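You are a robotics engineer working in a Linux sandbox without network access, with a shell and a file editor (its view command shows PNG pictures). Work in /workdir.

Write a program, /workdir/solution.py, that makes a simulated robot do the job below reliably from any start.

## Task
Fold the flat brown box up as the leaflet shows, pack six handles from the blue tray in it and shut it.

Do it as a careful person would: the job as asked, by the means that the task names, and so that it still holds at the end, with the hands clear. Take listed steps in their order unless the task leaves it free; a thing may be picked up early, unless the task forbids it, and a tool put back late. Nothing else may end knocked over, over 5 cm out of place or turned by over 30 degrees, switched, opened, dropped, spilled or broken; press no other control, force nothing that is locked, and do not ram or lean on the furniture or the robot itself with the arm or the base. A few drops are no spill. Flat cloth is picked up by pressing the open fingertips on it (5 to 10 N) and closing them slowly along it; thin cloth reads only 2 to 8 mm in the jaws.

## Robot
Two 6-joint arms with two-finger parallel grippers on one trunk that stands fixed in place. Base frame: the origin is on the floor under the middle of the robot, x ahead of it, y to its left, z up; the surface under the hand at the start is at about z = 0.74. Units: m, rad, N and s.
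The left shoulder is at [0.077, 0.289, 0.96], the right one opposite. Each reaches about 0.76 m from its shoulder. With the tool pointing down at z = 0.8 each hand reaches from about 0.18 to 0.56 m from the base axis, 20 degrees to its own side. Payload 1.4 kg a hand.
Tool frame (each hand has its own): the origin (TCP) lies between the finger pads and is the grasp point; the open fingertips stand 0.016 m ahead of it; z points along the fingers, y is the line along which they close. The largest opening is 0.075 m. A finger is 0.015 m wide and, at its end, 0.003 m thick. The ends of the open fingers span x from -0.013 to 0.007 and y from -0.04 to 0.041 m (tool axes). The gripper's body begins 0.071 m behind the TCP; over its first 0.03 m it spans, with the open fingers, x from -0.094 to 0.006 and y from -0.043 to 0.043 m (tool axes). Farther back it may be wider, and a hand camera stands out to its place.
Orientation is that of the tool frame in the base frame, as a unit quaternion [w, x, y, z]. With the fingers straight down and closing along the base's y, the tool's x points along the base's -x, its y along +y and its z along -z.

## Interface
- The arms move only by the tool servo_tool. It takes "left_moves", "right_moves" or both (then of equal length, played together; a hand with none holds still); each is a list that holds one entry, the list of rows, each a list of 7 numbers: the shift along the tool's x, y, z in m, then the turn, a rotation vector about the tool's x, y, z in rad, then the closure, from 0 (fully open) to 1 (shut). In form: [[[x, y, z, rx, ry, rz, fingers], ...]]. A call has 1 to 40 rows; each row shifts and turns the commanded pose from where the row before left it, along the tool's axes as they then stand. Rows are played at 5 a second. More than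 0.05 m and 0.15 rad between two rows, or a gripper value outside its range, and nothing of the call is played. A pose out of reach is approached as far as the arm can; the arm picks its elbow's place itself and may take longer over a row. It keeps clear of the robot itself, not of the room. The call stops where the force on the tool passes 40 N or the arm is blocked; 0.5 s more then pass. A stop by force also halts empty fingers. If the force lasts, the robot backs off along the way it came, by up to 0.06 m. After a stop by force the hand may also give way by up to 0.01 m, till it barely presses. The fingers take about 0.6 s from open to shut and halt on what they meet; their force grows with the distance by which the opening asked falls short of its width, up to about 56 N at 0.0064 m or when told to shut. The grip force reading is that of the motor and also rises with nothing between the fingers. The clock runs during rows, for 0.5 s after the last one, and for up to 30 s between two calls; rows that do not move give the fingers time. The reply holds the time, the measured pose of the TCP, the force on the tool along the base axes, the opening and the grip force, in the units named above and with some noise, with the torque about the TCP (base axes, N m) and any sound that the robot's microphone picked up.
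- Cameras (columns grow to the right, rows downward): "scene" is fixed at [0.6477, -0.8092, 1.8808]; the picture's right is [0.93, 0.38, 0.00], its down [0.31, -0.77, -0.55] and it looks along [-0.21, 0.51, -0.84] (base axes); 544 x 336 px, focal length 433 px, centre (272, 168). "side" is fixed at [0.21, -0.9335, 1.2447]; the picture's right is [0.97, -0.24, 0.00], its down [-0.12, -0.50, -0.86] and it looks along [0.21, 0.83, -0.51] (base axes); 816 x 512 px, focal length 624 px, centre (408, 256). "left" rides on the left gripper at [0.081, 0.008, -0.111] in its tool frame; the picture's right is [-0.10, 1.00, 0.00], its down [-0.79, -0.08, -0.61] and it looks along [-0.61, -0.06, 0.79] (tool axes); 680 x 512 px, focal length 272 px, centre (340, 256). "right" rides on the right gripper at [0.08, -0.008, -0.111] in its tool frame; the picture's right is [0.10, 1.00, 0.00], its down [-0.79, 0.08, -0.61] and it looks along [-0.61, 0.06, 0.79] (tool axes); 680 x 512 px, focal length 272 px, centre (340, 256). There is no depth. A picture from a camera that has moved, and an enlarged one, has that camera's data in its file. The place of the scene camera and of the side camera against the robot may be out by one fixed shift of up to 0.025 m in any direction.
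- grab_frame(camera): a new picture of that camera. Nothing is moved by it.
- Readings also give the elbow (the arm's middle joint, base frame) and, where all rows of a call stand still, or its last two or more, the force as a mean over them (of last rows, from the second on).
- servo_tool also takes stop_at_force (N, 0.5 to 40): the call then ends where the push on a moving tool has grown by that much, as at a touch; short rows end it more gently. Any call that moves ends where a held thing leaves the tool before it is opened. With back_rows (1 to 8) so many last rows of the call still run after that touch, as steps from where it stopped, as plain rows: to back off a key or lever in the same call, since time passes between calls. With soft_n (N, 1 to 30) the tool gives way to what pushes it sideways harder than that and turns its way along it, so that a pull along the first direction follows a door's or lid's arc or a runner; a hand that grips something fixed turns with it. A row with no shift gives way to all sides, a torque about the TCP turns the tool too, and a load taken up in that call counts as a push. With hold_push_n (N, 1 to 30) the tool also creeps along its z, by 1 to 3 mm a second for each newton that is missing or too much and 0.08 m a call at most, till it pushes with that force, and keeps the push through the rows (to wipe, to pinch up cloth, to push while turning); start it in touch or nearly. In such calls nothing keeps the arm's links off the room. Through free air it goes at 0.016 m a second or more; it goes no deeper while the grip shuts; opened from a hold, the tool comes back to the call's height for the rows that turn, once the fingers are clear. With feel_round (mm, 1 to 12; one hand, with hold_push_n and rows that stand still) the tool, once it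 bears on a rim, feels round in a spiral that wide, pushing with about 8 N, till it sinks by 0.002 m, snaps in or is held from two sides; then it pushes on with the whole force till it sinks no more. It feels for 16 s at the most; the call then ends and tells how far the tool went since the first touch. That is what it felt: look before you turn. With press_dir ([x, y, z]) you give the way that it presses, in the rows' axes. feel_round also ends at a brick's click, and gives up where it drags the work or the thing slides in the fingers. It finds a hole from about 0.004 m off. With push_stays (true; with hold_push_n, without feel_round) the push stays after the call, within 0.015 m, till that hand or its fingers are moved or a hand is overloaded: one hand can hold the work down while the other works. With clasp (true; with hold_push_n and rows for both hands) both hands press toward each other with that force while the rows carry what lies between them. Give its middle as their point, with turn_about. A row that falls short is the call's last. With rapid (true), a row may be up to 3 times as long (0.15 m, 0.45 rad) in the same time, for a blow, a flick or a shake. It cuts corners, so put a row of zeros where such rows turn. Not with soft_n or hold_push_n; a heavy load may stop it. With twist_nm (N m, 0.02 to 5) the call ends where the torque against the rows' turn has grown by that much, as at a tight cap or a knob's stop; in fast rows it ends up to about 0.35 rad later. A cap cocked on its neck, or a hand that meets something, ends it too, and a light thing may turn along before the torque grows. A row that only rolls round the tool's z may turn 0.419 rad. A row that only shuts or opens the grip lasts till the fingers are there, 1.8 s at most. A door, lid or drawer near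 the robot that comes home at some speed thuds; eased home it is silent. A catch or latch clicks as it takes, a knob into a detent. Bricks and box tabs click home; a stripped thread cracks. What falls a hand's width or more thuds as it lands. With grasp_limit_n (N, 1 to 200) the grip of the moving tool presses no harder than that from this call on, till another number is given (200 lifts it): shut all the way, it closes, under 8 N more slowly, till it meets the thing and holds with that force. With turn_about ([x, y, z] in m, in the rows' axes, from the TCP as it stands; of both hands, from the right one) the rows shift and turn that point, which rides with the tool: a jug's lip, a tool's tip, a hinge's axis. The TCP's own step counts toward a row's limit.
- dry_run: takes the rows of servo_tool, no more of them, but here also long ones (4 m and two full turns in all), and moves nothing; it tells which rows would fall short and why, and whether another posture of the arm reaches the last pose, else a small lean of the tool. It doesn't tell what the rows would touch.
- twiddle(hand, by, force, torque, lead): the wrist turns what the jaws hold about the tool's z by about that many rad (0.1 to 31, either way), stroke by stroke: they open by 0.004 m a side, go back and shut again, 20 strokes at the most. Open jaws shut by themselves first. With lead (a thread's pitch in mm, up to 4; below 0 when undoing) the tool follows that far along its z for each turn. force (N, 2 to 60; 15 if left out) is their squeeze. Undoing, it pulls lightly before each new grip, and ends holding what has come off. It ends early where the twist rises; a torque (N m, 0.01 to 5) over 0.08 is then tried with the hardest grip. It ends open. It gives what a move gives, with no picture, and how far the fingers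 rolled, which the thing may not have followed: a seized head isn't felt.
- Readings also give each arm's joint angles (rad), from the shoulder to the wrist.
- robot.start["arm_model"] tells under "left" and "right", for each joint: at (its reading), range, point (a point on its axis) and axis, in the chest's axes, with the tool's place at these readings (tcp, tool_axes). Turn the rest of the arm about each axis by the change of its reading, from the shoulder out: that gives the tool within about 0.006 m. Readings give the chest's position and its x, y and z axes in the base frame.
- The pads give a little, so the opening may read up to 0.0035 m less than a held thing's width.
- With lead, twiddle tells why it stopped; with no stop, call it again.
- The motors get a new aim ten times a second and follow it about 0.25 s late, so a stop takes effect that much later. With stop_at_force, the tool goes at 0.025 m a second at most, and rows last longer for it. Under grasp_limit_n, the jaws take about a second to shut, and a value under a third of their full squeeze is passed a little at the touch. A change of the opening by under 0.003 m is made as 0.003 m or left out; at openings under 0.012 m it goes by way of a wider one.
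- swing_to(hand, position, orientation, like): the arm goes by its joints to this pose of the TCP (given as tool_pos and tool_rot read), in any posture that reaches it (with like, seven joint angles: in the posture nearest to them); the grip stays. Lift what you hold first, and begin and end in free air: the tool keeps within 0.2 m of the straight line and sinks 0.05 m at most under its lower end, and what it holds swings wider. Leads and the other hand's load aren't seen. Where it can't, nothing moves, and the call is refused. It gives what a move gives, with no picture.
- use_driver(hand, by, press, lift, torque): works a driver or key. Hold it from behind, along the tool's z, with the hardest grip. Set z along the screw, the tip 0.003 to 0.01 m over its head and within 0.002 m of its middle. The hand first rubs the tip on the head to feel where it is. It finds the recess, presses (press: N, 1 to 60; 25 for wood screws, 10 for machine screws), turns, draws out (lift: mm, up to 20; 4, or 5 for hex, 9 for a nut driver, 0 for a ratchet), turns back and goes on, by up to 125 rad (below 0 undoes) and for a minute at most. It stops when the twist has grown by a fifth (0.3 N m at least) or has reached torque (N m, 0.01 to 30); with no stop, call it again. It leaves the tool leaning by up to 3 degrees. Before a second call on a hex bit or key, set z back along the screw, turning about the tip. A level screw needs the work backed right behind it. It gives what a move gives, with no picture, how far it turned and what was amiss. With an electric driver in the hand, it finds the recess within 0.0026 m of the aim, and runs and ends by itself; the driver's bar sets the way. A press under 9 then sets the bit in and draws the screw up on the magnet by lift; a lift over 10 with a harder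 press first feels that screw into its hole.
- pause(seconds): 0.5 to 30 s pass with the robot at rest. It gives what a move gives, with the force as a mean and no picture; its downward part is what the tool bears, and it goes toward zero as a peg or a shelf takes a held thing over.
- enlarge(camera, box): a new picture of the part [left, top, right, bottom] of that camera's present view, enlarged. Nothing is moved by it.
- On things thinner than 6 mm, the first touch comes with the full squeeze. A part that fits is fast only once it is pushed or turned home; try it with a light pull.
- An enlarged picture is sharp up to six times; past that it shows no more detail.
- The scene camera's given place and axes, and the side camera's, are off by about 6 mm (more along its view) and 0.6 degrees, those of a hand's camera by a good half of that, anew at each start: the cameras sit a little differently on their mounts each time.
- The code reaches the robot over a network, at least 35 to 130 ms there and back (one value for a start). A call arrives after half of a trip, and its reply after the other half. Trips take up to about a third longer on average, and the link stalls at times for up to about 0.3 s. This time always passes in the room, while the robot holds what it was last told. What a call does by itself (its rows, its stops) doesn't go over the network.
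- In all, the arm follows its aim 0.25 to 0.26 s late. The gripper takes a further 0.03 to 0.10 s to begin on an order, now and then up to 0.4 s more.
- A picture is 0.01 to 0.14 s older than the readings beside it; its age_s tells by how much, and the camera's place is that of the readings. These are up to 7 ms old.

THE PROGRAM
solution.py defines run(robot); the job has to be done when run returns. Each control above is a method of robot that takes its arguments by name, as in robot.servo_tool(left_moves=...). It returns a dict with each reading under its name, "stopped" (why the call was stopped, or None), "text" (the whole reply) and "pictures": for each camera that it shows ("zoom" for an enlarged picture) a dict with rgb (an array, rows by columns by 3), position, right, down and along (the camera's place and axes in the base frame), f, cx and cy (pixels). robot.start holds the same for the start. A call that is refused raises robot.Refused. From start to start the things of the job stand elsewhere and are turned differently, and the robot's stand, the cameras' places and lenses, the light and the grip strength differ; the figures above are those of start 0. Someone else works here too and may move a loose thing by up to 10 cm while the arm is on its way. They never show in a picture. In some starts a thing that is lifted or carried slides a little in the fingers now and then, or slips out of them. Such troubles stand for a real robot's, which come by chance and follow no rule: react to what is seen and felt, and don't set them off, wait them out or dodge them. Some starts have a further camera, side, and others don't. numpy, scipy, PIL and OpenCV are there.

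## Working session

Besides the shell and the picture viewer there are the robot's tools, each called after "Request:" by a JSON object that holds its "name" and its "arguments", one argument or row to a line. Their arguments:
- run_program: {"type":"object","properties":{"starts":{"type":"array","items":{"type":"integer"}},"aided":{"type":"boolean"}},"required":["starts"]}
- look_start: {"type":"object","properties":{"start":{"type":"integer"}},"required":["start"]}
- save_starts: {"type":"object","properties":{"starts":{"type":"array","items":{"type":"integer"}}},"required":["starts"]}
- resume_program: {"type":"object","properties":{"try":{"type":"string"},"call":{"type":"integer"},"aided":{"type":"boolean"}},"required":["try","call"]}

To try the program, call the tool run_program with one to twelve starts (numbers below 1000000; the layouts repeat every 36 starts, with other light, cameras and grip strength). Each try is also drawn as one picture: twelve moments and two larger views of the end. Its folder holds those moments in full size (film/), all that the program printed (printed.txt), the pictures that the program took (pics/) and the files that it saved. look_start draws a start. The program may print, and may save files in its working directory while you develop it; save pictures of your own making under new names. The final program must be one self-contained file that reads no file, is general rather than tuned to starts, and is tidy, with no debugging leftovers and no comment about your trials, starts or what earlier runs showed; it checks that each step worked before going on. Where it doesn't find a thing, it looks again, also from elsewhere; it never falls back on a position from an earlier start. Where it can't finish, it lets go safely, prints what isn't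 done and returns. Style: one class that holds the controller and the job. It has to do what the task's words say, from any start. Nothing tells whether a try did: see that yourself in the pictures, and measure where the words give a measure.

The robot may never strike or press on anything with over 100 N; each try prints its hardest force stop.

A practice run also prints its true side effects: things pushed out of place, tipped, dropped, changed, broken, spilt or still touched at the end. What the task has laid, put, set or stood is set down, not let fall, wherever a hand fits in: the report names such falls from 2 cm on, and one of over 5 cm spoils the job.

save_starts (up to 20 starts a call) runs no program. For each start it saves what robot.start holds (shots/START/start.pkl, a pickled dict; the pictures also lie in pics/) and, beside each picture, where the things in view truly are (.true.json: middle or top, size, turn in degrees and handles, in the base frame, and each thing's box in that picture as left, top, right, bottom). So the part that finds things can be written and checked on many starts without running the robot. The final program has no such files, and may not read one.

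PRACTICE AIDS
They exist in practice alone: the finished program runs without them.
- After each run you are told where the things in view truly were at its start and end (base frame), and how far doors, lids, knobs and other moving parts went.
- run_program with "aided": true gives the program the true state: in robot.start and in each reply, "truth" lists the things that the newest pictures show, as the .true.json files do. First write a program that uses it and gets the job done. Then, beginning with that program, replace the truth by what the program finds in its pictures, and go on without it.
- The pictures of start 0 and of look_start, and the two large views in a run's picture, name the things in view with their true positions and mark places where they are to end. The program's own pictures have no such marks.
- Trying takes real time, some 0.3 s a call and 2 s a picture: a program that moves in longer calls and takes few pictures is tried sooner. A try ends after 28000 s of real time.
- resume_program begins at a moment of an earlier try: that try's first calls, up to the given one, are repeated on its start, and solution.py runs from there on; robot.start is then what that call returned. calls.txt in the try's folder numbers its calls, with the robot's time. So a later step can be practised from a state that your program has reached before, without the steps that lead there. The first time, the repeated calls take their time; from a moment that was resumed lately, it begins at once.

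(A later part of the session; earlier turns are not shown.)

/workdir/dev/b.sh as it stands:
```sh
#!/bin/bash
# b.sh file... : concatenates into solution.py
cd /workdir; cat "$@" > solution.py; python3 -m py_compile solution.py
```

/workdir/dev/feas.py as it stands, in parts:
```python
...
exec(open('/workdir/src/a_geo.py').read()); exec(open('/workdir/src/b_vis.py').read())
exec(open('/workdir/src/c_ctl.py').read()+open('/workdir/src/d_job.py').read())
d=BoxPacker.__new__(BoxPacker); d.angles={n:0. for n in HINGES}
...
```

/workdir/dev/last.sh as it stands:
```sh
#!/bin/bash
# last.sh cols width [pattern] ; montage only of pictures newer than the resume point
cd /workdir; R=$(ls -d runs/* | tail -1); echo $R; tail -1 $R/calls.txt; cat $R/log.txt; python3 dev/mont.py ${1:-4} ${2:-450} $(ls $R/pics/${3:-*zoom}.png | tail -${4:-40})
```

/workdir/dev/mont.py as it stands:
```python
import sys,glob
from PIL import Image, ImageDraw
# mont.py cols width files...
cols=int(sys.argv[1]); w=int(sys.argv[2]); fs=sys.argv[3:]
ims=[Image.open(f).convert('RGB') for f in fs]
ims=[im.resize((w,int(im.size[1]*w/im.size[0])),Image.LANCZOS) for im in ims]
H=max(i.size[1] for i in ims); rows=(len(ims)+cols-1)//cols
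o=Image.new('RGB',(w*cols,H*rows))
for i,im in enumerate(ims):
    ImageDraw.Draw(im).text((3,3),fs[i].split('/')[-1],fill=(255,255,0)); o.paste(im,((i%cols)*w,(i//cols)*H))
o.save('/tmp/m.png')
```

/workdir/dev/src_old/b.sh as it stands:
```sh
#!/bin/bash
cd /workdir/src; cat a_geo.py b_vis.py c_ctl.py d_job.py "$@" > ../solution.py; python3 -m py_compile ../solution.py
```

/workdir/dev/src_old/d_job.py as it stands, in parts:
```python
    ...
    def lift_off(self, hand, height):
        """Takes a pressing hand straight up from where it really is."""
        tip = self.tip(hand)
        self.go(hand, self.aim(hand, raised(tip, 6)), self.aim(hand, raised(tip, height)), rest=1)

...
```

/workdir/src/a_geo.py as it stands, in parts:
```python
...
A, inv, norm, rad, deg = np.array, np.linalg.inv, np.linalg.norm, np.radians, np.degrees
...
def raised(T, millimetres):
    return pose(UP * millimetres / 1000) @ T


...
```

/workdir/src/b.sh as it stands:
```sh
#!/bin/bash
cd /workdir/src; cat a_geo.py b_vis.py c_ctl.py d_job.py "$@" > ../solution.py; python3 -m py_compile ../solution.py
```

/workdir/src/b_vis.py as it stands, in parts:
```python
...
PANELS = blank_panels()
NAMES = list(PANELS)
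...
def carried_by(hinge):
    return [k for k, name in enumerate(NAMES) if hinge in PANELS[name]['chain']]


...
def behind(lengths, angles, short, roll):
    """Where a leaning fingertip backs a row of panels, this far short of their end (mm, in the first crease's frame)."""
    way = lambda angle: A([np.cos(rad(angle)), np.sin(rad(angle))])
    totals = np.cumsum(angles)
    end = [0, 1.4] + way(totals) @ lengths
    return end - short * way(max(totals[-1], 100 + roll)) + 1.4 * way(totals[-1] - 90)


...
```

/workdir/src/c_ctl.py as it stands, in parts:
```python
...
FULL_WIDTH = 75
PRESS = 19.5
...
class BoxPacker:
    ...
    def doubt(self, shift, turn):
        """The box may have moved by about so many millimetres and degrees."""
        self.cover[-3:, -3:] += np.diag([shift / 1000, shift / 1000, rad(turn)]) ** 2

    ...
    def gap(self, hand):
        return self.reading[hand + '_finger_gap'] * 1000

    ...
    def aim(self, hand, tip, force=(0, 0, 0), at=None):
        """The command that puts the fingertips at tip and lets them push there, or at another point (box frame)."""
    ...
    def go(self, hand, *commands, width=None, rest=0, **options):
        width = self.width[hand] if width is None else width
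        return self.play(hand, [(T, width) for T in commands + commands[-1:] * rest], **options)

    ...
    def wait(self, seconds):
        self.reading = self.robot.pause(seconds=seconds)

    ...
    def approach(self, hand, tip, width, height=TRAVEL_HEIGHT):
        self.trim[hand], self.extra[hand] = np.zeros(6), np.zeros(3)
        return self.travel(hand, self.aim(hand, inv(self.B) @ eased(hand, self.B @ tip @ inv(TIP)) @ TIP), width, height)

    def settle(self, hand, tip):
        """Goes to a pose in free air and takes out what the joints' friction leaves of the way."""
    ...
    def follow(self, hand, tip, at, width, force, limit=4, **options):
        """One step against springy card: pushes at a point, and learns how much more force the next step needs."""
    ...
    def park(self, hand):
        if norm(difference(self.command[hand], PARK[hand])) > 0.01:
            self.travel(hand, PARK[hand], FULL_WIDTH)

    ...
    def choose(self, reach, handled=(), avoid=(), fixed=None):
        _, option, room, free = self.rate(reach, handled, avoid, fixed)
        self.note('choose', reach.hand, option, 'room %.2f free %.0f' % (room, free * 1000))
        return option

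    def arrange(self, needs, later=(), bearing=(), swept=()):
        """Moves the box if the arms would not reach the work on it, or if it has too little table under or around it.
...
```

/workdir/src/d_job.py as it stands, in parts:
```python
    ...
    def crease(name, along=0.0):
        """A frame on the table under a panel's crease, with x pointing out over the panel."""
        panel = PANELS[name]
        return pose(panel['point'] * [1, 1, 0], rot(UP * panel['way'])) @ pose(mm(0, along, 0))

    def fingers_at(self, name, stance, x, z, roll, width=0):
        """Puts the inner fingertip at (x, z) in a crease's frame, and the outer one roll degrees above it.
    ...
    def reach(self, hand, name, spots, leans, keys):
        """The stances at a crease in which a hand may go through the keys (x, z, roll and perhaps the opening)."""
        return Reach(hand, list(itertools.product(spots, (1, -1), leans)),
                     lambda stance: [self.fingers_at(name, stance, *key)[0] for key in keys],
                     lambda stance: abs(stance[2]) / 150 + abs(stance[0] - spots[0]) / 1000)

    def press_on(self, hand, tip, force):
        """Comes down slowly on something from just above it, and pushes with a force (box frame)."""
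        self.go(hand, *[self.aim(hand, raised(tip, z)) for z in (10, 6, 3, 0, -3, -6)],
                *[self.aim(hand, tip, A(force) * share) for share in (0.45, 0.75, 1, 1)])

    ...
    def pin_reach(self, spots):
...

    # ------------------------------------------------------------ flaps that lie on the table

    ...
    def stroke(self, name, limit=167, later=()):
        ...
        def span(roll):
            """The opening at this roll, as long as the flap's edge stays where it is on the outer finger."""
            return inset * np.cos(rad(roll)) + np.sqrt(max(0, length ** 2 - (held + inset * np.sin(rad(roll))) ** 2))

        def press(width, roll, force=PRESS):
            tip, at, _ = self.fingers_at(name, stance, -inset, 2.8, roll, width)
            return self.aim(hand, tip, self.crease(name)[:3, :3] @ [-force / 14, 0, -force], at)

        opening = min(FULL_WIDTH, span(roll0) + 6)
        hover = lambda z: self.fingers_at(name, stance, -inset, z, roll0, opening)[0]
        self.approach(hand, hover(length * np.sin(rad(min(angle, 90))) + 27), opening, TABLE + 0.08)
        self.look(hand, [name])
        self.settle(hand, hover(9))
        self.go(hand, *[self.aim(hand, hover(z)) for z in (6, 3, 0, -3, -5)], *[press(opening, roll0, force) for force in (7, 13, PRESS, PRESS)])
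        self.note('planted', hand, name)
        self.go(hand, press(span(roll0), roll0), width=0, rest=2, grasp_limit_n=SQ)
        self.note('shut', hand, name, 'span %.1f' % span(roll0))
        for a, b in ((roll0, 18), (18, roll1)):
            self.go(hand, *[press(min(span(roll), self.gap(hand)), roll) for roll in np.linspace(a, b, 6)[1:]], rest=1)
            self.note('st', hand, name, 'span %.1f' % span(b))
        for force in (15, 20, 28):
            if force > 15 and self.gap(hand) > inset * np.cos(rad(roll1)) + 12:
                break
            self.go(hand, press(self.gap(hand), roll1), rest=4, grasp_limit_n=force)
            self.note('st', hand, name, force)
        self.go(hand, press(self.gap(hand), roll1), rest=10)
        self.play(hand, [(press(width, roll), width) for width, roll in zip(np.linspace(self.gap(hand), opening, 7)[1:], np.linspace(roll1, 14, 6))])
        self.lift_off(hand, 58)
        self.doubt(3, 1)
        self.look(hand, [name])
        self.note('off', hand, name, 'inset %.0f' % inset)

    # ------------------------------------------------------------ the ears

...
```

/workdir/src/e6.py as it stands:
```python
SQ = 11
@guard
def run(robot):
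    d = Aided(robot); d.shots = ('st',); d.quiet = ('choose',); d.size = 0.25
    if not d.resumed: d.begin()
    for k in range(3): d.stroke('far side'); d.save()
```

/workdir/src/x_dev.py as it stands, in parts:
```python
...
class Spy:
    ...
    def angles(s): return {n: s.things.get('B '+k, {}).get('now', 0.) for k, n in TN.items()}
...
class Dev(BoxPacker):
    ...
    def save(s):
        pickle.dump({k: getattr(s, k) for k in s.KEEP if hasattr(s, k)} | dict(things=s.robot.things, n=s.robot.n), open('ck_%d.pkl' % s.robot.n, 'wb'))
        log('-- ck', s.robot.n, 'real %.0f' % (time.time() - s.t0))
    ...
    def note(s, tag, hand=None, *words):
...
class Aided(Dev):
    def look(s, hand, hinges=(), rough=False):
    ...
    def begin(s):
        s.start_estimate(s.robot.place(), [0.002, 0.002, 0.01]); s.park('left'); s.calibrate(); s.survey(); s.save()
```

```bash
cd /workdir; R=runs/059_start5; ls $R/pics | head -50 | tr '\n' ' '; python3 dev/mont.py 3 600 $(ls $R/pics/*zoom.png | sed -n '1,2p;6,7p;11,12p')
```

```text
031_right.json 031_right.png 039_scene.json 039_scene.png 040_zoom.json 040_zoom.png 042_zoom.json 042_zoom.png 044_zoom.json 044_zoom.png 047_zoom.json 047_zoom.png 049_zoom.json 049_zoom.png 054_right.json 054_right.png 057_right.json 057_right.png 064_zoom.json 064_zoom.png 066_zoom.json 066_zoom.png 069_zoom.json 069_zoom.png 071_zoom.json 071_zoom.png 074_zoom.json 074_zoom.png 079_right.json 079_right.png 081_right.json 081_right.png 088_zoom.json 088_zoom.png 091_zoom.json 091_zoom.png 093_zoom.json 093_zoom.png 096_zoom.json 096_zoom.png 098_zoom.json 098_zoom.png 103_right.json 103_right.png 
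```

View /tmp/m.png

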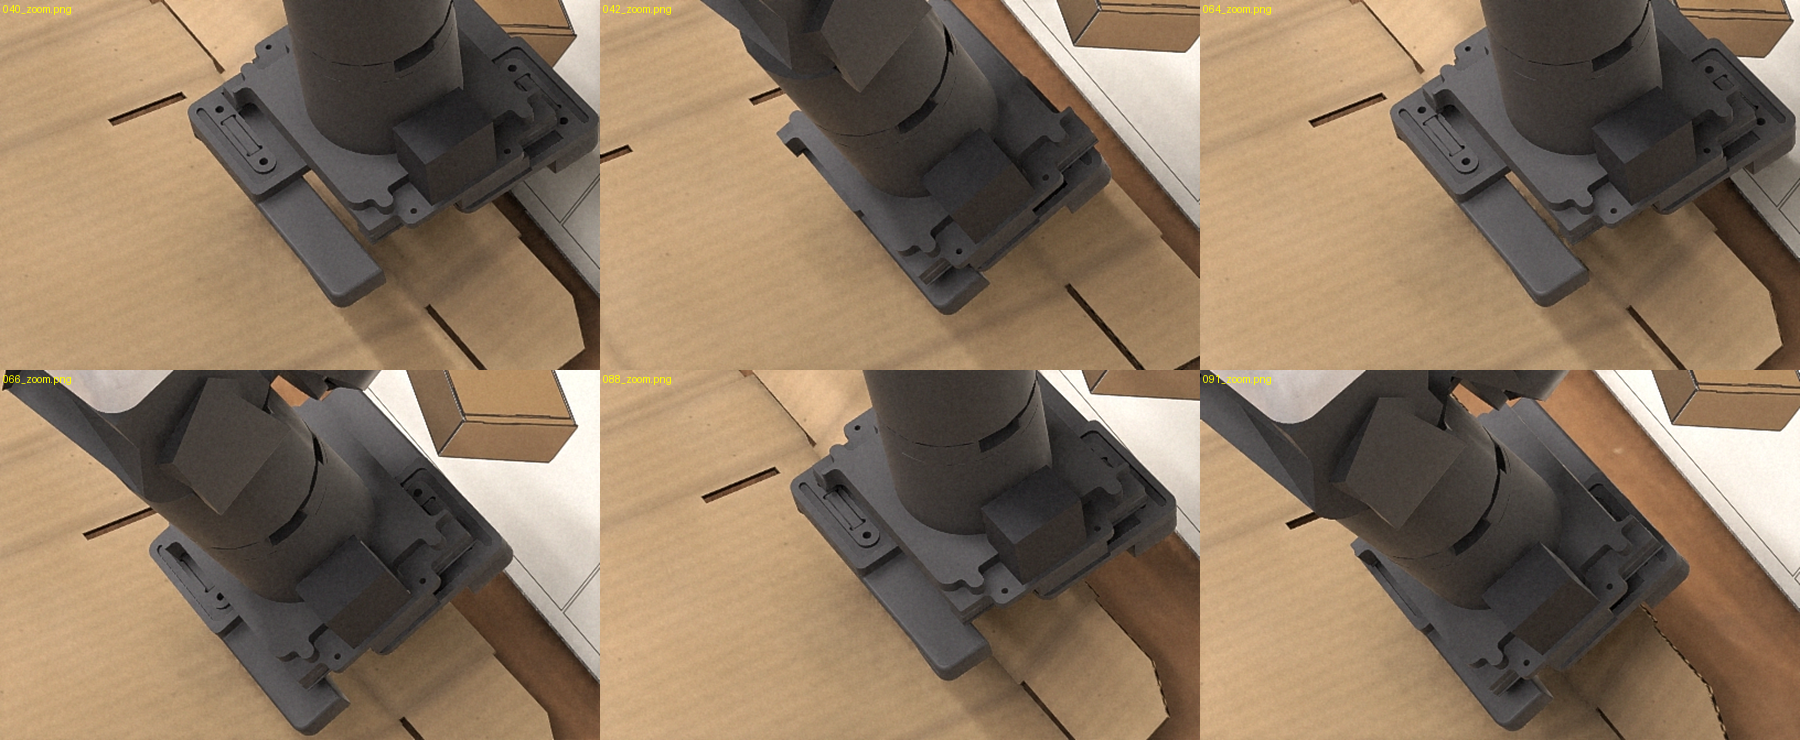

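```bash
cd /workdir; ls runs/058_start0/ck*; python3 - <<'E'
p='src/d_job.py'; s=open(p).read()
a=s.index("        for a, b in ((roll0, 18), (18, roll1)):"); b=s.index("        self.go(hand, press(self.gap(hand), roll1), rest=10)")
s=s[:a]+'''        for a, b in ((roll0, 12), (12, 20), (20, 25), (25, 30), (30, roll1))[:2 if angle < 7 else 9]:
            ok = self.go(hand, *[press(min(span(roll), self.gap(hand)), roll) for roll in np.linspace(a, b, 4)[1:]], rest=1)
            self.note('st', hand, name, 'span %.1f' % span(b))
            if not ok or self.gap(hand) < 25: break
        roll1 = b
'''+s[b:]
open(p,'w').write(s)
E
sed -i "s/d.size = 0.25/d.size = 0.22; d.cam = 'side'/" src/e6.py
echo /workdir/runs/058_start0/ck_20.pkl > dev/resume.txt; bash src/b.sh x_dev.py e6.py; head -2 runs/058_start0/log.txt
```

```text
runs/058_start0/ck_101.pkl
runs/058_start0/ck_112.pkl
runs/058_start0/ck_139.pkl
runs/058_start0/ck_166.pkl
runs/058_start0/ck_22.pkl
runs/058_start0/ck_30.pkl
runs/058_start0/ck_39.pkl
runs/058_start0/ck_48.pkl
runs/058_start0/ck_58.pkl
runs/058_start0/ck_67.pkl
runs/058_start0/ck_92.pkl
   survey  0.225
-- ck 22 real 49
```

```bash
cd /workdir; echo /workdir/runs/058_start0/ck_22.pkl > dev/resume.txt
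```

```text
(no output)
```

Request:
{"name": "resume_program", "arguments": {
  "try": "058_start0",
  "call": 22,
  "aided": true
}}

```text
start 0: the program ran to its end; ended at 100 s after 42 calls; force stops 0; side effects: none; picture: runs/060_start0/film.png
truly, at the start (base frame, m): flat brown box middle [0.385, -0.231, 0.741], turned -180.0 degrees; handle middle [0.368, 0.07, 0.757], turned 73.0 degrees; flat brown box inside top [0.385, -0.233, 0.743], turned -180.0 degrees; handle middle [0.399, 0.135, 0.757], turned 63.0 degrees; handle middle [0.445, 0.034, 0.757], turned 62.0 degrees; handle middle [0.476, 0.099, 0.757], turned 70.0 degrees; handle middle [0.553, 0.063, 0.757], turned 59.0 degrees; handle middle [0.522, -0.002, 0.757], turned 69.0 degrees; flat brown box right front ear middle [0.274, -0.13, 0.741], turned to -0.0 degrees (shut 90.0, open 0.0); flat brown box front wall middle [0.384, -0.131, 0.741], turned to -0.0 degrees (shut 90.0, open 0.0); flat brown box wall top middle [0.384, -0.103, 0.741], turned to -0.0 degrees (shut 90.0, open 0.0); flat brown box inner wall middle [0.384, -0.076, 0.741], turned to 0.0 degrees (shut 90.0, open 0.0); flat brown box right side middle [0.274, -0.232, 0.741], turned to 0.0 degrees (shut 90.0, open 0.0); blue tray middle [0.46, 0.066, 0.746], turned 65.0 degrees; flat brown box left front ear middle [0.495, -0.128, 0.741], turned to -0.0 degrees (shut 90.0, open 0.0); flat brown box right back ear middle [0.275, -0.332, 0.741], turned to 0.0 degrees (shut 90.0, open 0.0)
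truly, at the end (base frame, m): flat brown box middle [0.388, -0.235, 0.741], turned 180.0 degrees; handle middle [0.368, 0.07, 0.757], turned 73.0 degrees; flat brown box inside top [0.388, -0.237, 0.743], turned 180.0 degrees; handle middle [0.399, 0.135, 0.757], turned 63.0 degrees; handle middle [0.445, 0.034, 0.757], turned 62.0 degrees; handle middle [0.476, 0.099, 0.757], turned 70.0 degrees; handle middle [0.553, 0.063, 0.757], turned 59.0 degrees; handle middle [0.522, -0.002, 0.757], turned 69.0 degrees; flat brown box left side middle [0.499, -0.236, 0.743], turned to 3.7 degrees (shut 90.0, open 0.0); flat brown box left back ear middle [0.498, -0.336, 0.743], turned to 0.2 degrees (shut 90.0, open 0.0); flat brown box left front ear middle [0.5, -0.134, 0.743], turned to 0.1 degrees (shut 90.0, open 0.0); flat brown box back wall middle [0.387, -0.336, 0.742], turned to 0.1 degrees (shut 90.0, open 0.0); flat brown box front wall middle [0.389, -0.135, 0.742], turned to 0.1 degrees (shut 90.0, open 0.0); flat brown box wall top middle [0.389, -0.107, 0.742], turned to -0.0 degrees (shut 90.0, open 0.0); flat brown box inner wall middle [0.389, -0.08, 0.742], turned to -0.0 degrees (shut 90.0, open 0.0); flat brown box left lid wing middle [0.487, -0.435, 0.742], turned to 0.1 degrees (shut 90.0, open 0.0)
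truly, parts that move: flat brown box right front ear turns from 90 (shut) to 0 (open) degrees: -0 at the start, -0 to -0 on the way, -0 at the end; flat brown box front wall turns from 90 (shut) to 0 (open) degrees: -0 at the start, -0 to 0.1 on the way, 0.1 at the end; flat brown box wall top turns from 90 (shut) to 0 (open) degrees: -0 at the start, -0 to -0 on the way, -0 at the end; flat brown box inner wall turns from 90 (shut) to 0 (open) degrees: 0 at the start, 0 to 0 on the way, -0 at the end; flat brown box right side turns from 90 (shut) to 0 (open) degrees: 0 at the start, 0 to 0.2 on the way, 0.2 at the end; flat brown box left front ear turns from 90 (shut) to 0 (open) degrees: -0 at the start, -0 to 0.1 on the way, 0.1 at the end; flat brown box right back ear turns from 90 (shut) to 0 (open) degrees: 0 at the start, 0 to 0 on the way, 0 at the end; flat brown box left side turns from 90 (shut) to 0 (open) degrees: 0 at the start, 0 to 3.7 on the way, 3.7 at the end
```

```bash
cd /workdir; bash dev/last.sh 4 450 | cut -c1-170
```

```text
runs/060_start0
64 99.7 s grab_frame
planted r #26 far side [67 -0 -2|142 -0 -4] F 3 -1 17 gap 74.8 g 0 
shut    r #27 far side span 69.0 [67 -2 -2|133 -2 -4] F 2 -0 17 gap 65.9 g 15 
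st      r #30 far side span 68.1 [65 -3 -1|111 -3 7] F 2 0 17 gap 45.9 g 0 box 387 -232 0 t0 
st      r #32 far side span 66.8 [64 -3 -1|81 -3 4] F 3 1 15 gap 17.8 g 0 box 389 -232 0 t0 
off     r #36 far side inset 21 [62 -1 55|135 -1 73] F 2 0 -1 gap 75.1 g 0 box 387 -233 0 t0 
-- ck 36 real 32
planted r #40 far side [66 -2 -2|141 -2 -4] F 2 1 17 gap 74.8 g 0 
shut    r #41 far side span 69.0 [67 -2 -2|134 -2 -4] F 1 1 17 gap 67.0 g 8 
st      r #43 far side span 68.1 [68 -4 -1|105 -4 5] F -1 0 16 gap 38.3 g 0 box 389 -233 0 t0 
st      r #45 far side span 66.8 [68 -4 -1] F -0 -0 17  box 391 -234 0 t0 
off     r #49 far side inset 21 [63 -5 56|136 -5 74] F 1 -0 -0 gap 75.1 g 0 box 388 -234 0 t0 
-- ck 49 real 58
planted r #55 far side [66 -1 -2|140 -1 -5] F 2 -0 18 gap 74.8 g 0 
shut    r #56 far side span 69.0 [66 -2 -2|134 -2 -5] F 2 0 17 gap 67.5 g 10 
st      r #58 far side span 68.1 [66 -4 -1|107 -4 6] F -1 0 18 gap 41.6 g 0 box 389 -235 0 t0 fs=4
st      r #60 far side span 66.8 [67 -5 -1] F 1 -1 16  box 391 -235 0 t0 
off     r #64 far side inset 21 [65 -2 56|138 -2 73] F -0 -0 0 gap 75.1 g 0 box 388 -235 0 t0 
-- ck 64 real 88
```

View /tmp/m.png

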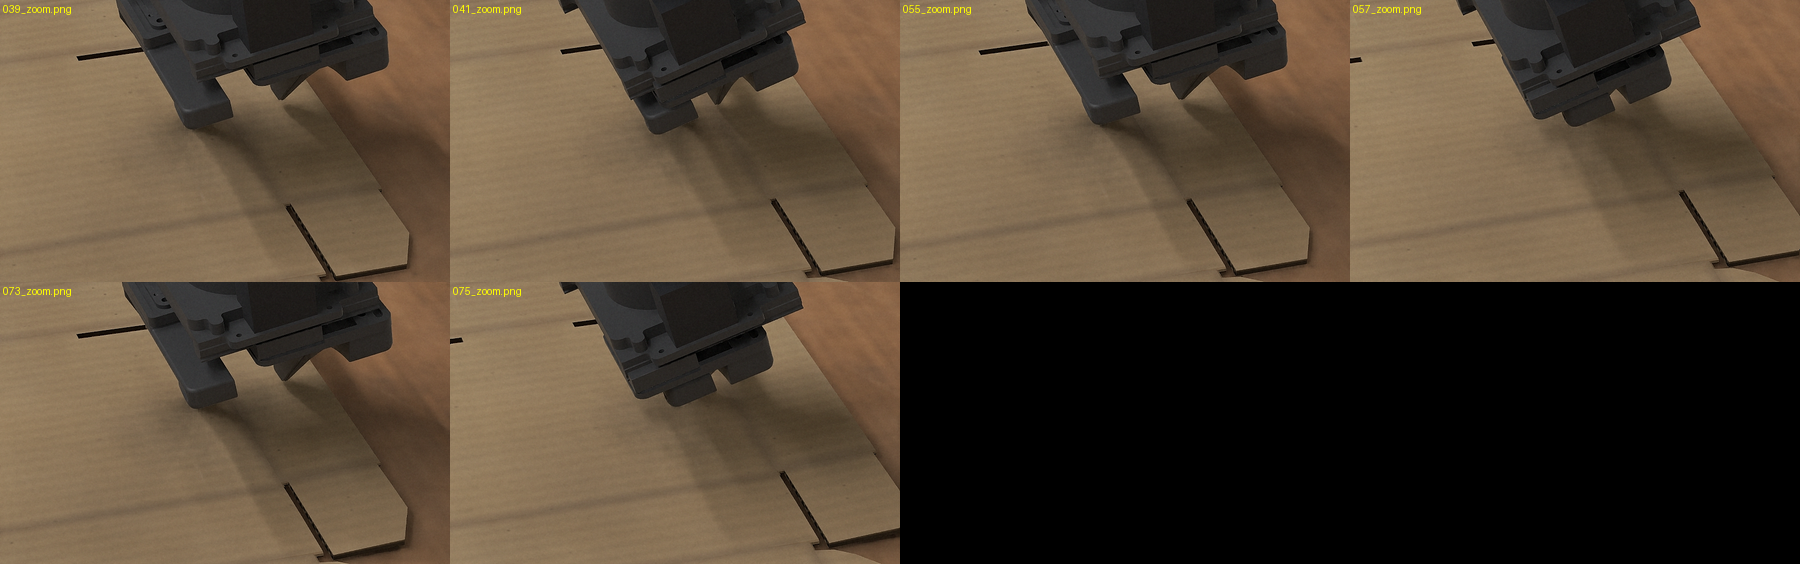

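```bash
cd /workdir; python3 - <<'E'
p='src/d_job.py'; s=open(p).read()
a=s.index("        def press(width, roll, force=PRESS):"); b=s.index("        opening = min(FULL_WIDTH, span(roll0) + 6)")
s=s[:a]+'''        def press(width, roll, force=PRESS):
            """Pushes on the inner finger, and on the outer one as well while that is to stand on the table."""
            tip, at, _ = self.fingers_at(name, stance, -inset, 2.8, roll, width)
            return self.aim(hand, tip, self.crease(name)[:3, :3] @ [-force / 14, 0, -force], at + (tip[:3, 3] - at) * SHARE * (roll < 0))

'''+s[b:]
s=s.replace("for a, b in ((roll0, 12), (12, 20), (20, 25), (25, 30), (30, roll1))[:2 if angle < 7 else 9]:","for a, b in ((roll0, 12), (12, 20), (20, 25), (25, 30), (30, roll1)):")
open(p,'w').write(s)
E
sed -i "s/^SQ = 11/SQ = 14; SHARE = 0.8/" src/e6.py; bash src/b.sh x_dev.py e6.py
```

```text
(no output)
```

Request:
{"name": "resume_program", "arguments": {
  "try": "058_start0",
  "call": 22,
  "aided": true
}}

```text
start 0: the program ran to its end; ended at 111 s after 53 calls; force stops 0; side effects: none; picture: runs/061_start0/film.png
truly, at the start (base frame, m): flat brown box middle [0.385, -0.231, 0.741], turned -180.0 degrees; handle middle [0.368, 0.07, 0.757], turned 73.0 degrees; flat brown box inside top [0.385, -0.233, 0.743], turned -180.0 degrees; handle middle [0.399, 0.135, 0.757], turned 63.0 degrees; handle middle [0.445, 0.034, 0.757], turned 62.0 degrees; handle middle [0.476, 0.099, 0.757], turned 70.0 degrees; handle middle [0.553, 0.063, 0.757], turned 59.0 degrees; handle middle [0.522, -0.002, 0.757], turned 69.0 degrees; flat brown box right front ear middle [0.274, -0.13, 0.741], turned to -0.0 degrees (shut 90.0, open 0.0); flat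 brown box front wall middle [0.384, -0.131, 0.741], turned to -0.0 degrees (shut 90.0, open 0.0); flat brown box wall top middle [0.384, -0.103, 0.741], turned to -0.0 degrees (shut 90.0, open 0.0); flat brown box inner wall middle [0.384, -0.076, 0.741], turned to 0.0 degrees (shut 90.0, open 0.0); flat brown box right side middle [0.274, -0.232, 0.741], turned to 0.0 degrees (shut 90.0, open 0.0); blue tray middle [0.46, 0.066, 0.746], turned 65.0 degrees; flat brown box left front ear middle [0.495, -0.128, 0.741], turned to -0.0 degrees (shut 90.0, open 0.0); flat brown box right back ear middle [0.275, -0.332, 0.741], turned to 0.0 degrees (shut 90.0, open 0.0)
truly, at the end (base frame, m): flat brown box middle [0.356, -0.233, 0.741], turned 179.0 degrees; handle middle [0.368, 0.07, 0.757], turned 73.0 degrees; flat brown box inside top [0.356, -0.235, 0.743], turned 179.0 degrees; handle middle [0.399, 0.135, 0.757], turned 63.0 degrees; handle middle [0.445, 0.034, 0.757], turned 62.0 degrees; handle middle [0.476, 0.099, 0.757], turned 70.0 degrees; handle middle [0.553, 0.063, 0.757], turned 59.0 degrees; handle middle [0.522, -0.002, 0.757], turned 69.0 degrees; flat brown box left side middle [0.465, -0.235, 0.75], turned to 21.2 degrees (shut 90.0, open 0.0); flat brown box left back ear middle [0.463, -0.335, 0.75], turned to 0.1 degrees (shut 90.0, open 0.0); flat brown box left front ear middle [0.467, -0.133, 0.75], turned to 0.0 degrees (shut 90.0, open 0.0); flat brown box back wall middle [0.354, -0.334, 0.742], turned to 0.0 degrees (shut 90.0, open 0.0); flat brown box front wall middle [0.358, -0.132, 0.742], turned to 0.2 degrees (shut 90.0, open 0.0); flat brown box wall top middle [0.359, -0.105, 0.742], turned to -0.0 degrees (shut 90.0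, open 0.0); flat brown box inner wall middle [0.359, -0.078, 0.742], turned to -0.0 degrees (shut 90.0, open 0.0); flat brown box left lid wing middle [0.453, -0.434, 0.742], turned to 0.1 degrees (shut 90.0, open 0.0)
truly, parts that move: flat brown box right front ear turns from 90 (shut) to 0 (open) degrees: -0 at the start, -0 to -0 on the way, -0 at the end; flat brown box front wall turns from 90 (shut) to 0 (open) degrees: -0 at the start, -0 to 0.3 on the way, 0.2 at the end; flat brown box wall top turns from 90 (shut) to 0 (open) degrees: -0 at the start, -0 to -0 on the way, -0 at the end; flat brown box inner wall turns from 90 (shut) to 0 (open) degrees: 0 at the start, 0 to 0 on the way, -0 at the end; flat brown box right side turns from 90 (shut) to 0 (open) degrees: 0 at the start, 0 to 0.1 on the way, 0.1 at the end; flat brown box left front ear turns from 90 (shut) to 0 (open) degrees: -0 at the start, -0 to -0 on the way, 0 at the end; flat brown box right back ear turns from 90 (shut) to 0 (open) degrees: 0 at the start, 0 to 0 on the way, 0 at the end; flat brown box left side turns from 90 (shut) to 0 (open) degrees: 0 at the start, 0 to 46.6 on the way, 21.2 at the end
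```

```bash
cd /workdir; bash dev/last.sh 5 360 | cut -c1-170
```

```text
runs/061_start0
75 111.4 s grab_frame
planted r #28 far side [64 -2 -2|139 -2 -5] F 3 1 16 gap 74.8 g 0 
shut    r #29 far side span 69.0 [64 -2 -2|131 -2 -5] F 1 -1 17 gap 66.7 g 9 
st      r #32 far side span 68.1 [62 -1 -1|126 -2 11] F 3 0 17 gap 65.6 g 11 box 385 -232 0 t0 fs=20
st      r #34 far side span 66.8 [63 -2 -1|117 -2 17] F 4 -1 14 gap 56.2 g 0 box 384 -232 0 t0 fs=8
st      r #36 far side span 65.7 [66 -3 -1|77 -3 4] F 2 -0 15 gap 12.2 g 0 box 387 -233 0 t0 
off     r #40 far side inset 21 [64 -1 54|136 -1 73] F 1 0 -0 gap 74.8 g 0 box 387 -233 0 t0 
-- ck 40 real 26
planted r #45 far side [63 -3 -2|138 -3 -5] F 4 -0 18 gap 74.5 g 0 
shut    r #46 far side span 69.0 [63 -2 -2|131 -2 -5] F 4 0 17 gap 67.8 g 14 
st      r #48 far side span 67.3 [61 -2 -1|125 -2 11] F 3 -0 17 gap 65.3 g 9 box 387 -233 0 t0 fs=29
st      r #50 far side span 65.5 [67 -5 -1|114 -5 15] F 3 -1 15 gap 50.5 g 3 box 378 -234 0 t0 fs=32
st      r #52 far side span 64.0 [66 -5 -2|106 -5 17] F 4 -1 15 gap 44.3 g 10 box 374 -235 0 t0 
   NOTE 53 stopped in row 4 (right hand): the arm was blocked (hand on something outside); the commanded pose is now the measured one
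st      r #54 far side span 62.4 [77 -2 8|111 -3 30] F 0 -0 -0 gap 40.2 g 0 box 374 -233 0 t0 fs=14
   jump [-17.  -2.   1.]
off     r #58 far side inset 22 [67 -7 44|140 -7 58] F -0 -1 -1 gap 75.1 g 0 box 369 -235 0 t0 
-- ck 58 real 52
planted r #64 far side [63 -2 -2|138 -3 -5] F 4 1 17 gap 74.8 g 0 
shut    r #65 far side span 69.0 [64 -2 -1|130 -2 -4] F 4 -1 17 gap 65.6 g 11 
st      r #67 far side span 66.5 [71 -3 -1|119 -3 9] F 1 -3 18 gap 49.4 g 0 box 362 -237 0 t0 fs=29
st      r #69 far side span 64.2 [69 -4 -1|111 -4 14] F 4 -2 15 gap 44.0 g 13 box 361 -237 0 t0 fs=37
   NOTE 70 stopped in row 4 (right hand): the arm was blocked (hand on something outside); the commanded pose is now the measured one
st      r #71 far side span 62.4 [82 -1 7|117 -2 26] F 1 -1 1 gap 40.2 g 5 box 364 -234 -1 t0 fs=45
   NOTE 72 stopped in row 13 (right hand): the arm was blocked (hand on something outside); the commanded pose is now the measured one
   jump [-13.   2.   0.]
off     r #75 far side inset 23 [57 -5 42|132 -4 54] F 0 0 0 gap 75.1 g 0 box 356 -233 -1 t0 fs=21
-- ck 75 real 88
```

View /tmp/m.png

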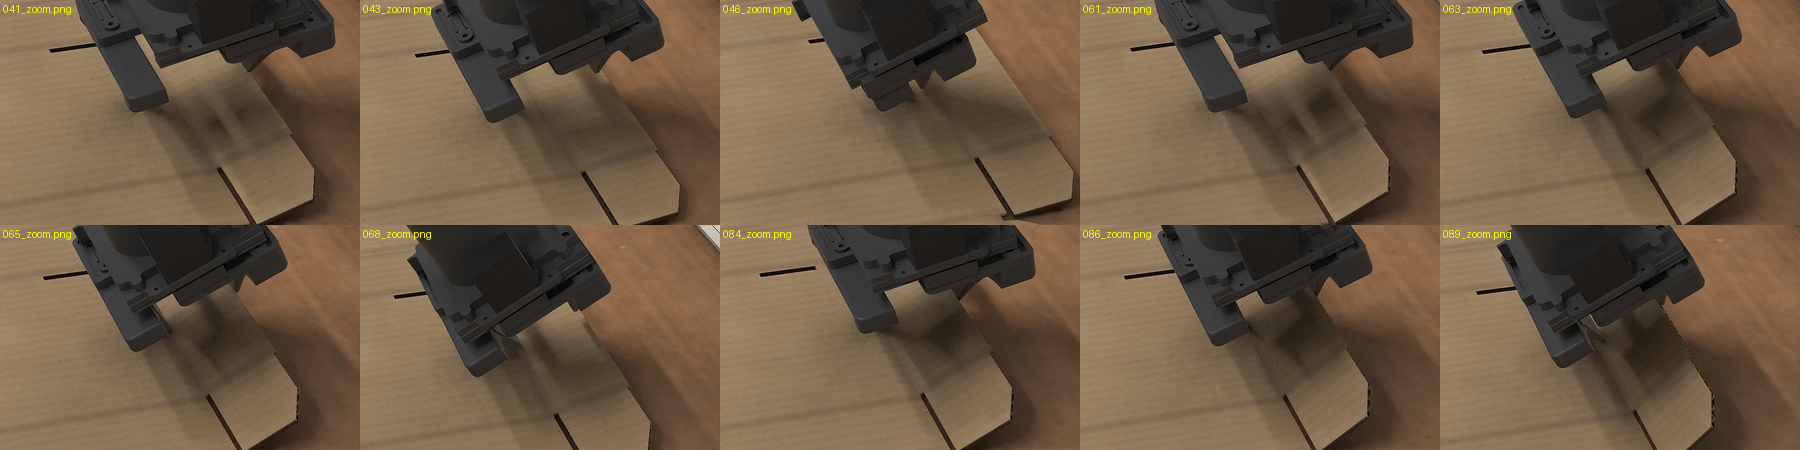

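```bash
cd /workdir; python3 - <<'E'
p='src/d_job.py'; s=open(p).read()
a=s.index("    # ------------------------------------------------------------ flaps that lie on the table"); b=s.index("    # ------------------------------------------------------------ the ears")
open('dev/src_old/stroke2.py','w').write(s[a:b])
s=s[:a]+'''    # ------------------------------------------------------------ the side walls

    def side_reaches(self, name):
        k = np.sign(PANELS[name]['point'][0])
        return [self.reach('right', name, (0, 20, -20), (0, -10, 10, -20, 20),
                           ((52, 40, -8, -40), (52, 0, -8, -40), (20, 38, -2, -40), (-32, 14, 0, -40))),
                self.pin_reach([(-k * u, v) for u in (25, 45) for v in (35, 55)])]

    def fold_side(self, name, later):
        """The left hand holds the blank down, while a right finger lifts a side wall by its edge and folds it right over."""
        pushing, pin = self.side_reaches(name)
        self.arrange([pushing, pin], later)
        stance, crease = self.choose(pushing, [NAMES[k] for k in carried_by(name)], None), self.crease(name)[:3, :3]
        finger = lambda x, z, roll: self.fingers_at(name, stance, x, z, roll, -40)[:2]
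        edge = lambda angle, below: (48 * np.cos(rad(angle)), max(0, 48 * np.sin(rad(angle)) - below))
        self.approach('right', finger(edge(self.angles[name], 0)[0] + 6, edge(self.angles[name], -35)[1], -8)[0], 40)
        self.look('right', [name])
        weight, angle = pin.poses(self.choose(pin, avoid=pushing.poses(stance)))[0], self.angles[name]
        self.approach('left', raised(weight, 45), 0)
        self.press_on('left', weight, crease @ [2.5, 0, -15])
        self.note('pinned', 'left')
        push = lambda x, z, roll, inward, up: self.aim('right', finger(x, z, roll)[0], crease @ [-inward, 0, up], finger(x, z, roll)[1])
        if angle < 45:
            x, z = edge(angle, 12)
            self.settle('right', finger(x + 5, z + 8, -8)[0])
            self.go('right', *[push(x + 5, z + dz, -8, 0, 0) for dz in (5, 2, -1)], push(x + 4, z, -8, 0, -3 * (z == 0)),
                    *[push(x, z, -8, inward, -2.5 * (z == 0)) for inward in (2, 4, NN, NN)])
            self.note('st', 'right', 'edge')
            below = 48 * np.sin(rad(angle)) - z
            self.go('right', *[push(*edge(a, below), -8, NN, 1) for a in np.linspace(angle, 55, 6)[1:]])
            self.note('st', 'right', 'lifted')
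        else:
            self.settle('right', finger(edge(angle, 0)[0] + 5, edge(angle, 12)[1], -4)[0])
        for a, below, inward in ((62, 8, 4), (76, 12, 4.5), (90, 14, 5)):
            if a > angle:
                self.follow('right', *finger(*edge(a, below), -2), 40, crease @ [-inward, 0, 0])
        self.note('st', 'right', 'up')
        for a in (105, 120, 135, 150, 162):
            self.follow('right', *finger(*behind((35,), (a,), 0, -100), 0), 40, crease @ A([-np.sin(rad(a)), 0, np.cos(rad(a))]) * (a / 20))
        self.note('st', 'right', 'over')
        self.wait(4)
        self.go('right', *[self.aim('right', finger(*behind((37,), (a,), 0, -100), 0)[0], crease @ [0, 0, -f]) for a, f in ((155, 4), (135, 2), (115, 0), (95, 0), (72, 0))])
        self.lift_off('right', 55)
        self.lift_off('left', 60)
        self.park('left')
        self.doubt(4, 2)
        self.look('right', [name])
        self.note('off', 'right', name)

'''+s[b:]
open(p,'w').write(s)
E
cat > src/e6.py <<'E'
NN = 5.5
@guard
def run(robot):
    d = Aided(robot); d.shots = ('st',); d.quiet = (); d.size = 0.25; d.cam = 'side'
    if not d.resumed: d.begin()
    for k in ('far side', 'near side'): d.fold_side(k, []); d.save()
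E
bash src/b.sh x_dev.py e6.py
```

```text
(no output)
```

Request:
{"name": "resume_program", "arguments": {
  "try": "058_start0",
  "call": 22,
  "aided": true
}}

```text
start 0: the program ran to its end; ended at 123 s after 51 calls; force stops 0; side effects: none; picture: runs/062_start0/film.png
truly, at the start (base frame, m): flat brown box middle [0.385, -0.231, 0.741], turned -180.0 degrees; handle middle [0.368, 0.07, 0.757], turned 73.0 degrees; flat brown box inside top [0.385, -0.233, 0.743], turned -180.0 degrees; handle middle [0.399, 0.135, 0.757], turned 63.0 degrees; handle middle [0.445, 0.034, 0.757], turned 62.0 degrees; handle middle [0.476, 0.099, 0.757], turned 70.0 degrees; handle middle [0.553, 0.063, 0.757], turned 59.0 degrees; handle middle [0.522, -0.002, 0.757], turned 69.0 degrees; flat brown box right front ear middle [0.274, -0.13, 0.741], turned to -0.0 degrees (shut 90.0, open 0.0); flat brown box front wall middle [0.384, -0.131, 0.741], turned to -0.0 degrees (shut 90.0, open 0.0); flat brown box wall top middle [0.384, -0.103, 0.741], turned to -0.0 degrees (shut 90.0, open 0.0); flat brown box inner wall middle [0.384, -0.076, 0.741], turned to 0.0 degrees (shut 90.0, open 0.0); flat brown box right side middle [0.274, -0.232, 0.741], turned to 0.0 degrees (shut 90.0, open 0.0); blue tray middle [0.46, 0.066, 0.746], turned 65.0 degrees; flat brown box left front ear middle [0.495, -0.128, 0.741], turned to -0.0 degrees (shut 90.0, open 0.0); flat brown box right back ear middle [0.275, -0.332, 0.741], turned to 0.0 degrees (shut 90.0, open 0.0)
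truly, at the end (base frame, m): flat brown box middle [0.384, -0.232, 0.742], turned -180.0 degrees; handle middle [0.368, 0.07, 0.757], turned 73.0 degrees; flat brown box inside top [0.384, -0.233, 0.743], turned -180.0 degrees; handle middle [0.399, 0.135, 0.757], turned 63.0 degrees; handle middle [0.445, 0.034, 0.757], turned 62.0 degrees; handle middle [0.476, 0.099, 0.757], turned 70.0 degrees; handle middle [0.553, 0.063, 0.757], turned 59.0 degrees; handle middle [0.522, -0.002, 0.757], turned 69.0 degrees; flat brown box right side middle [0.273, -0.232, 0.742], turned to 0.0 degrees (shut 90.0, open 0.0); flat brown box right back ear middle [0.273, -0.332, 0.742], turned to 0.0 degrees (shut 90.0, open 0.0); flat brown box right front ear middle [0.273, -0.129, 0.742], turned to 0.0 degrees (shut 90.0, open 0.0); flat brown box back wall middle [0.384, -0.332, 0.742], turned to -0.0 degrees (shut 90.0, open 0.0); flat brown box front wall middle [0.384, -0.131, 0.742], turned to 0.0 degrees (shut 90.0, open 0.0); flat brown box wall top middle [0.384, -0.104, 0.742], turned to -0.0 degrees (shut 90.0, open 0.0); flat brown box inner wall middle [0.384, -0.077, 0.742], turned to -0.0 degrees (shut 90.0, open 0.0); flat brown box left side middle [0.494, -0.232, 0.742], turned to 0.0 degrees (shut 90.0, open 0.0)
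truly, parts that move: flat brown box right front ear turns from 90 (shut) to 0 (open) degrees: -0 at the start, -0 to -0 on the way, 0 at the end; flat brown box front wall turns from 90 (shut) to 0 (open) degrees: -0 at the start, -0 to -0 on the way, 0 at the end; flat brown box wall top turns from 90 (shut) to 0 (open) degrees: -0 at the start, -0 to -0 on the way, -0 at the end; flat brown box inner wall turns from 90 (shut) to 0 (open) degrees: 0 at the start, 0 to 0 on the way, -0 at the end; flat brown box right side turns from 90 (shut) to 0 (open) degrees: 0 at the start, 0 to 0 on the way, 0 at the end; flat brown box left front ear turns from 90 (shut) to 0 (open) degrees: -0 at the start, -0 to -0 on the way, 0 at the end; flat brown box right back ear turns from 90 (shut) to 0 (open) degrees: 0 at the start, 0 to 0 on the way, 0 at the end; flat brown box left side turns from 90 (shut) to 0 (open) degrees: 0 at the start, 0 to 0 on the way, 0 at the end
```

```bash
cd /workdir; bash dev/last.sh 4 450 | cut -c1-170
```

```text
runs/062_start0
73 122.5 s grab_frame
   choose right (0, 1, 0) room 0.36 free 127
   choose left ((np.float64(-25.0), 55), (-18, 30), 90) room 0.64 free 11
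pinned  l #26 [-25 58 3] F -2 0 15  
st      r #30 edge [91 -0 4|131 -0 -3] F 4 0 1 gap 40.5 g 3 box 385 -232 0 t0 
st      r #32 lifted [32 -3 49|70 -3 36] F 3 -0 -1 gap 40.0 g 0 box 384 -232 0 t0 
follow  r #33 [-4.  0.  0.] [37.  1.  8.] [33 -2 33|72 -1 26] F 0 -0 -1 gap 40.0 g 0 
follow  r #34 [-1.9  0.3 -0.5] [20.  1.  7.] [38 -1 32|78 -1 28] F -1 -1 -0 gap 40.0 g 0 
follow  r #35 [-1.7  0.3 -0. ] [16.  0.  5.] [30 -1 33|70 -0 29] F 2 0 -0 gap 40.0 g 0 
st      r #36 up [30 -1 33|70 -0 29] F 2 0 -0 gap 40.0 g 0 box 384 -232 0 t0 
follow  r #37 [-1.5  0.2 -1. ] [16.  1.  7.] [22 -1 31|62 -1 28] F 1 0 -0 gap 40.0 g 0 
follow  r #38 [-1.4  0.2 -2. ] [19.  2.  9.] [11 -2 26|51 -2 23] F 1 -0 -0 gap 40.0 g 0 
follow  r #39 [-1.2  0.1 -3. ] [19.  2. 11.] [4 -3 19|43 -2 16] F 2 0 -0 gap 40.0 g 0 
follow  r #40 [-0.9 -0.  -3.7] [19.  4. 11.] [-2 -4 12|38 -4 9] F -3 -1 1 gap 40.0 g 0 
follow  r #41 [-0.2  0.1 -4.5] [11.  4.  8.] [3 -4 7|43 -4 5] F 0 1 0 gap 40.0 g 0 
st      r #42 over [3 -4 7|43 -4 5] F 0 1 0 gap 40.0 g 0 box 384 -232 0 t0 
off     r #48 far side [59 2 90|99 3 90] F 1 -0 0 gap 40.0 g 0 box 384 -232 0 t0 
-- ck 48 real 45
   choose right (0, 1, 0) room 0.42 free 28
   choose left ((np.float64(25.0), 55), (0, 33), 180) room 0.12 free -9
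pinned  l #52 [21 58 -4] F 2 0 14  
st      r #55 edge [-92 -1 8|-132 -1 1] F -7 1 6 gap 40.5 g 2 box 384 -232 0 t0 
st      r #57 lifted [-34 14 60|-72 14 48] F -1 -0 -1 gap 40.0 g 0 box 384 -232 0 t0 
follow  r #58 [ 4. -0.  0.] [-34.  -9.  -4.] [-36 10 45|-75 9 39] F 1 1 -1 gap 40.0 g 0 
follow  r #59 [ 2.2 -0.2 -1.2] [-18.  -4.  -1.] [-40 4 39|-80 4 35] F -1 -1 -0 gap 40.0 g 0 
follow  r #60 [ 1.8  0.1 -0.3] [-16.  -3.  -1.] [-31 3 39|-71 3 35] F -1 0 -0 gap 40.0 g 0 
st      r #61 up [-31 3 39|-71 3 35] F -1 0 -0 gap 40.0 g 0 box 384 -232 0 t0 
follow  r #62 [ 1.3  0.1 -1.3] [-12.  -3.   0.] [-27 3 37|-67 3 35] F -1 -1 1 gap 40.0 g 0 
follow  r #63 [ 1.4  0.2 -2.4] [-10.  -3.   1.] [-20 3 33|-60 3 31] F -1 1 0 gap 40.0 g 0 
follow  r #64 [ 1.   0.2 -3.3] [-7. -2.  3.] [-16 3 25|-56 2 24] F -1 0 -0 gap 40.0 g 0 
follow  r #65 [ 0.7  0.2 -3.9] [-4. -3.  4.] [-13 3 17|-53 3 16] F -0 -0 -0 gap 40.0 g 0 
follow  r #66 [ 0.2  0.1 -4.4] [ 1. -2.  4.] [-14 2 9|-54 2 10] F -1 -0 -0 gap 40.0 g 0 
st      r #67 over [-14 2 9|-54 2 10] F -1 -0 -0 gap 40.0 g 0 box 384 -232 0 t0 
off     r #73 near side [-60 -3 89|-100 -3 90] F 0 -0 0 gap 40.0 g 0 box 384 -232 0 t0 
-- ck 73 real 89
```

View /tmp/m.png

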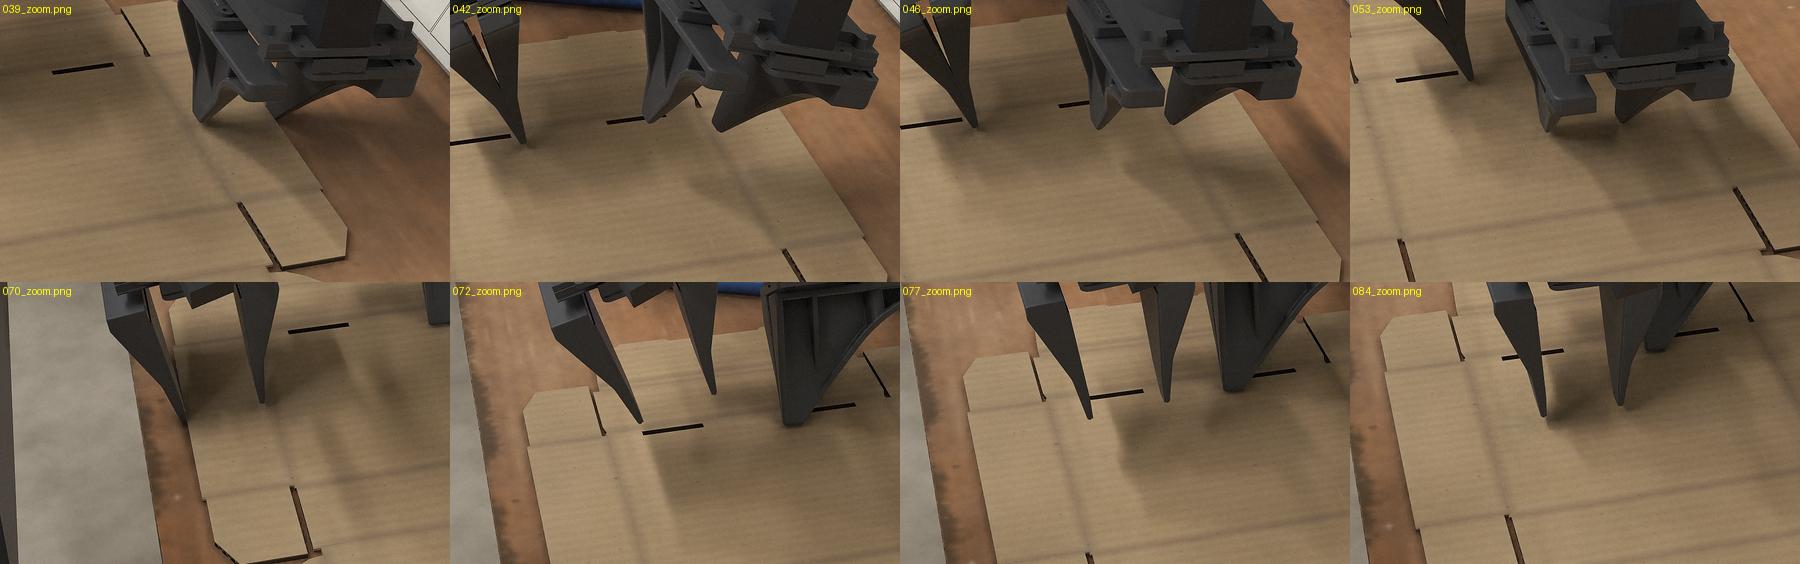

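```bash
cd /workdir; echo /workdir/runs/058_start0/ck_39.pkl > dev/resume.txt; sed -i "s/for k in ('far side', 'near side')/for k in ('far side',)/" src/e6.py; bash src/b.sh x_dev.py e6.py
```

```text
(no output)
```

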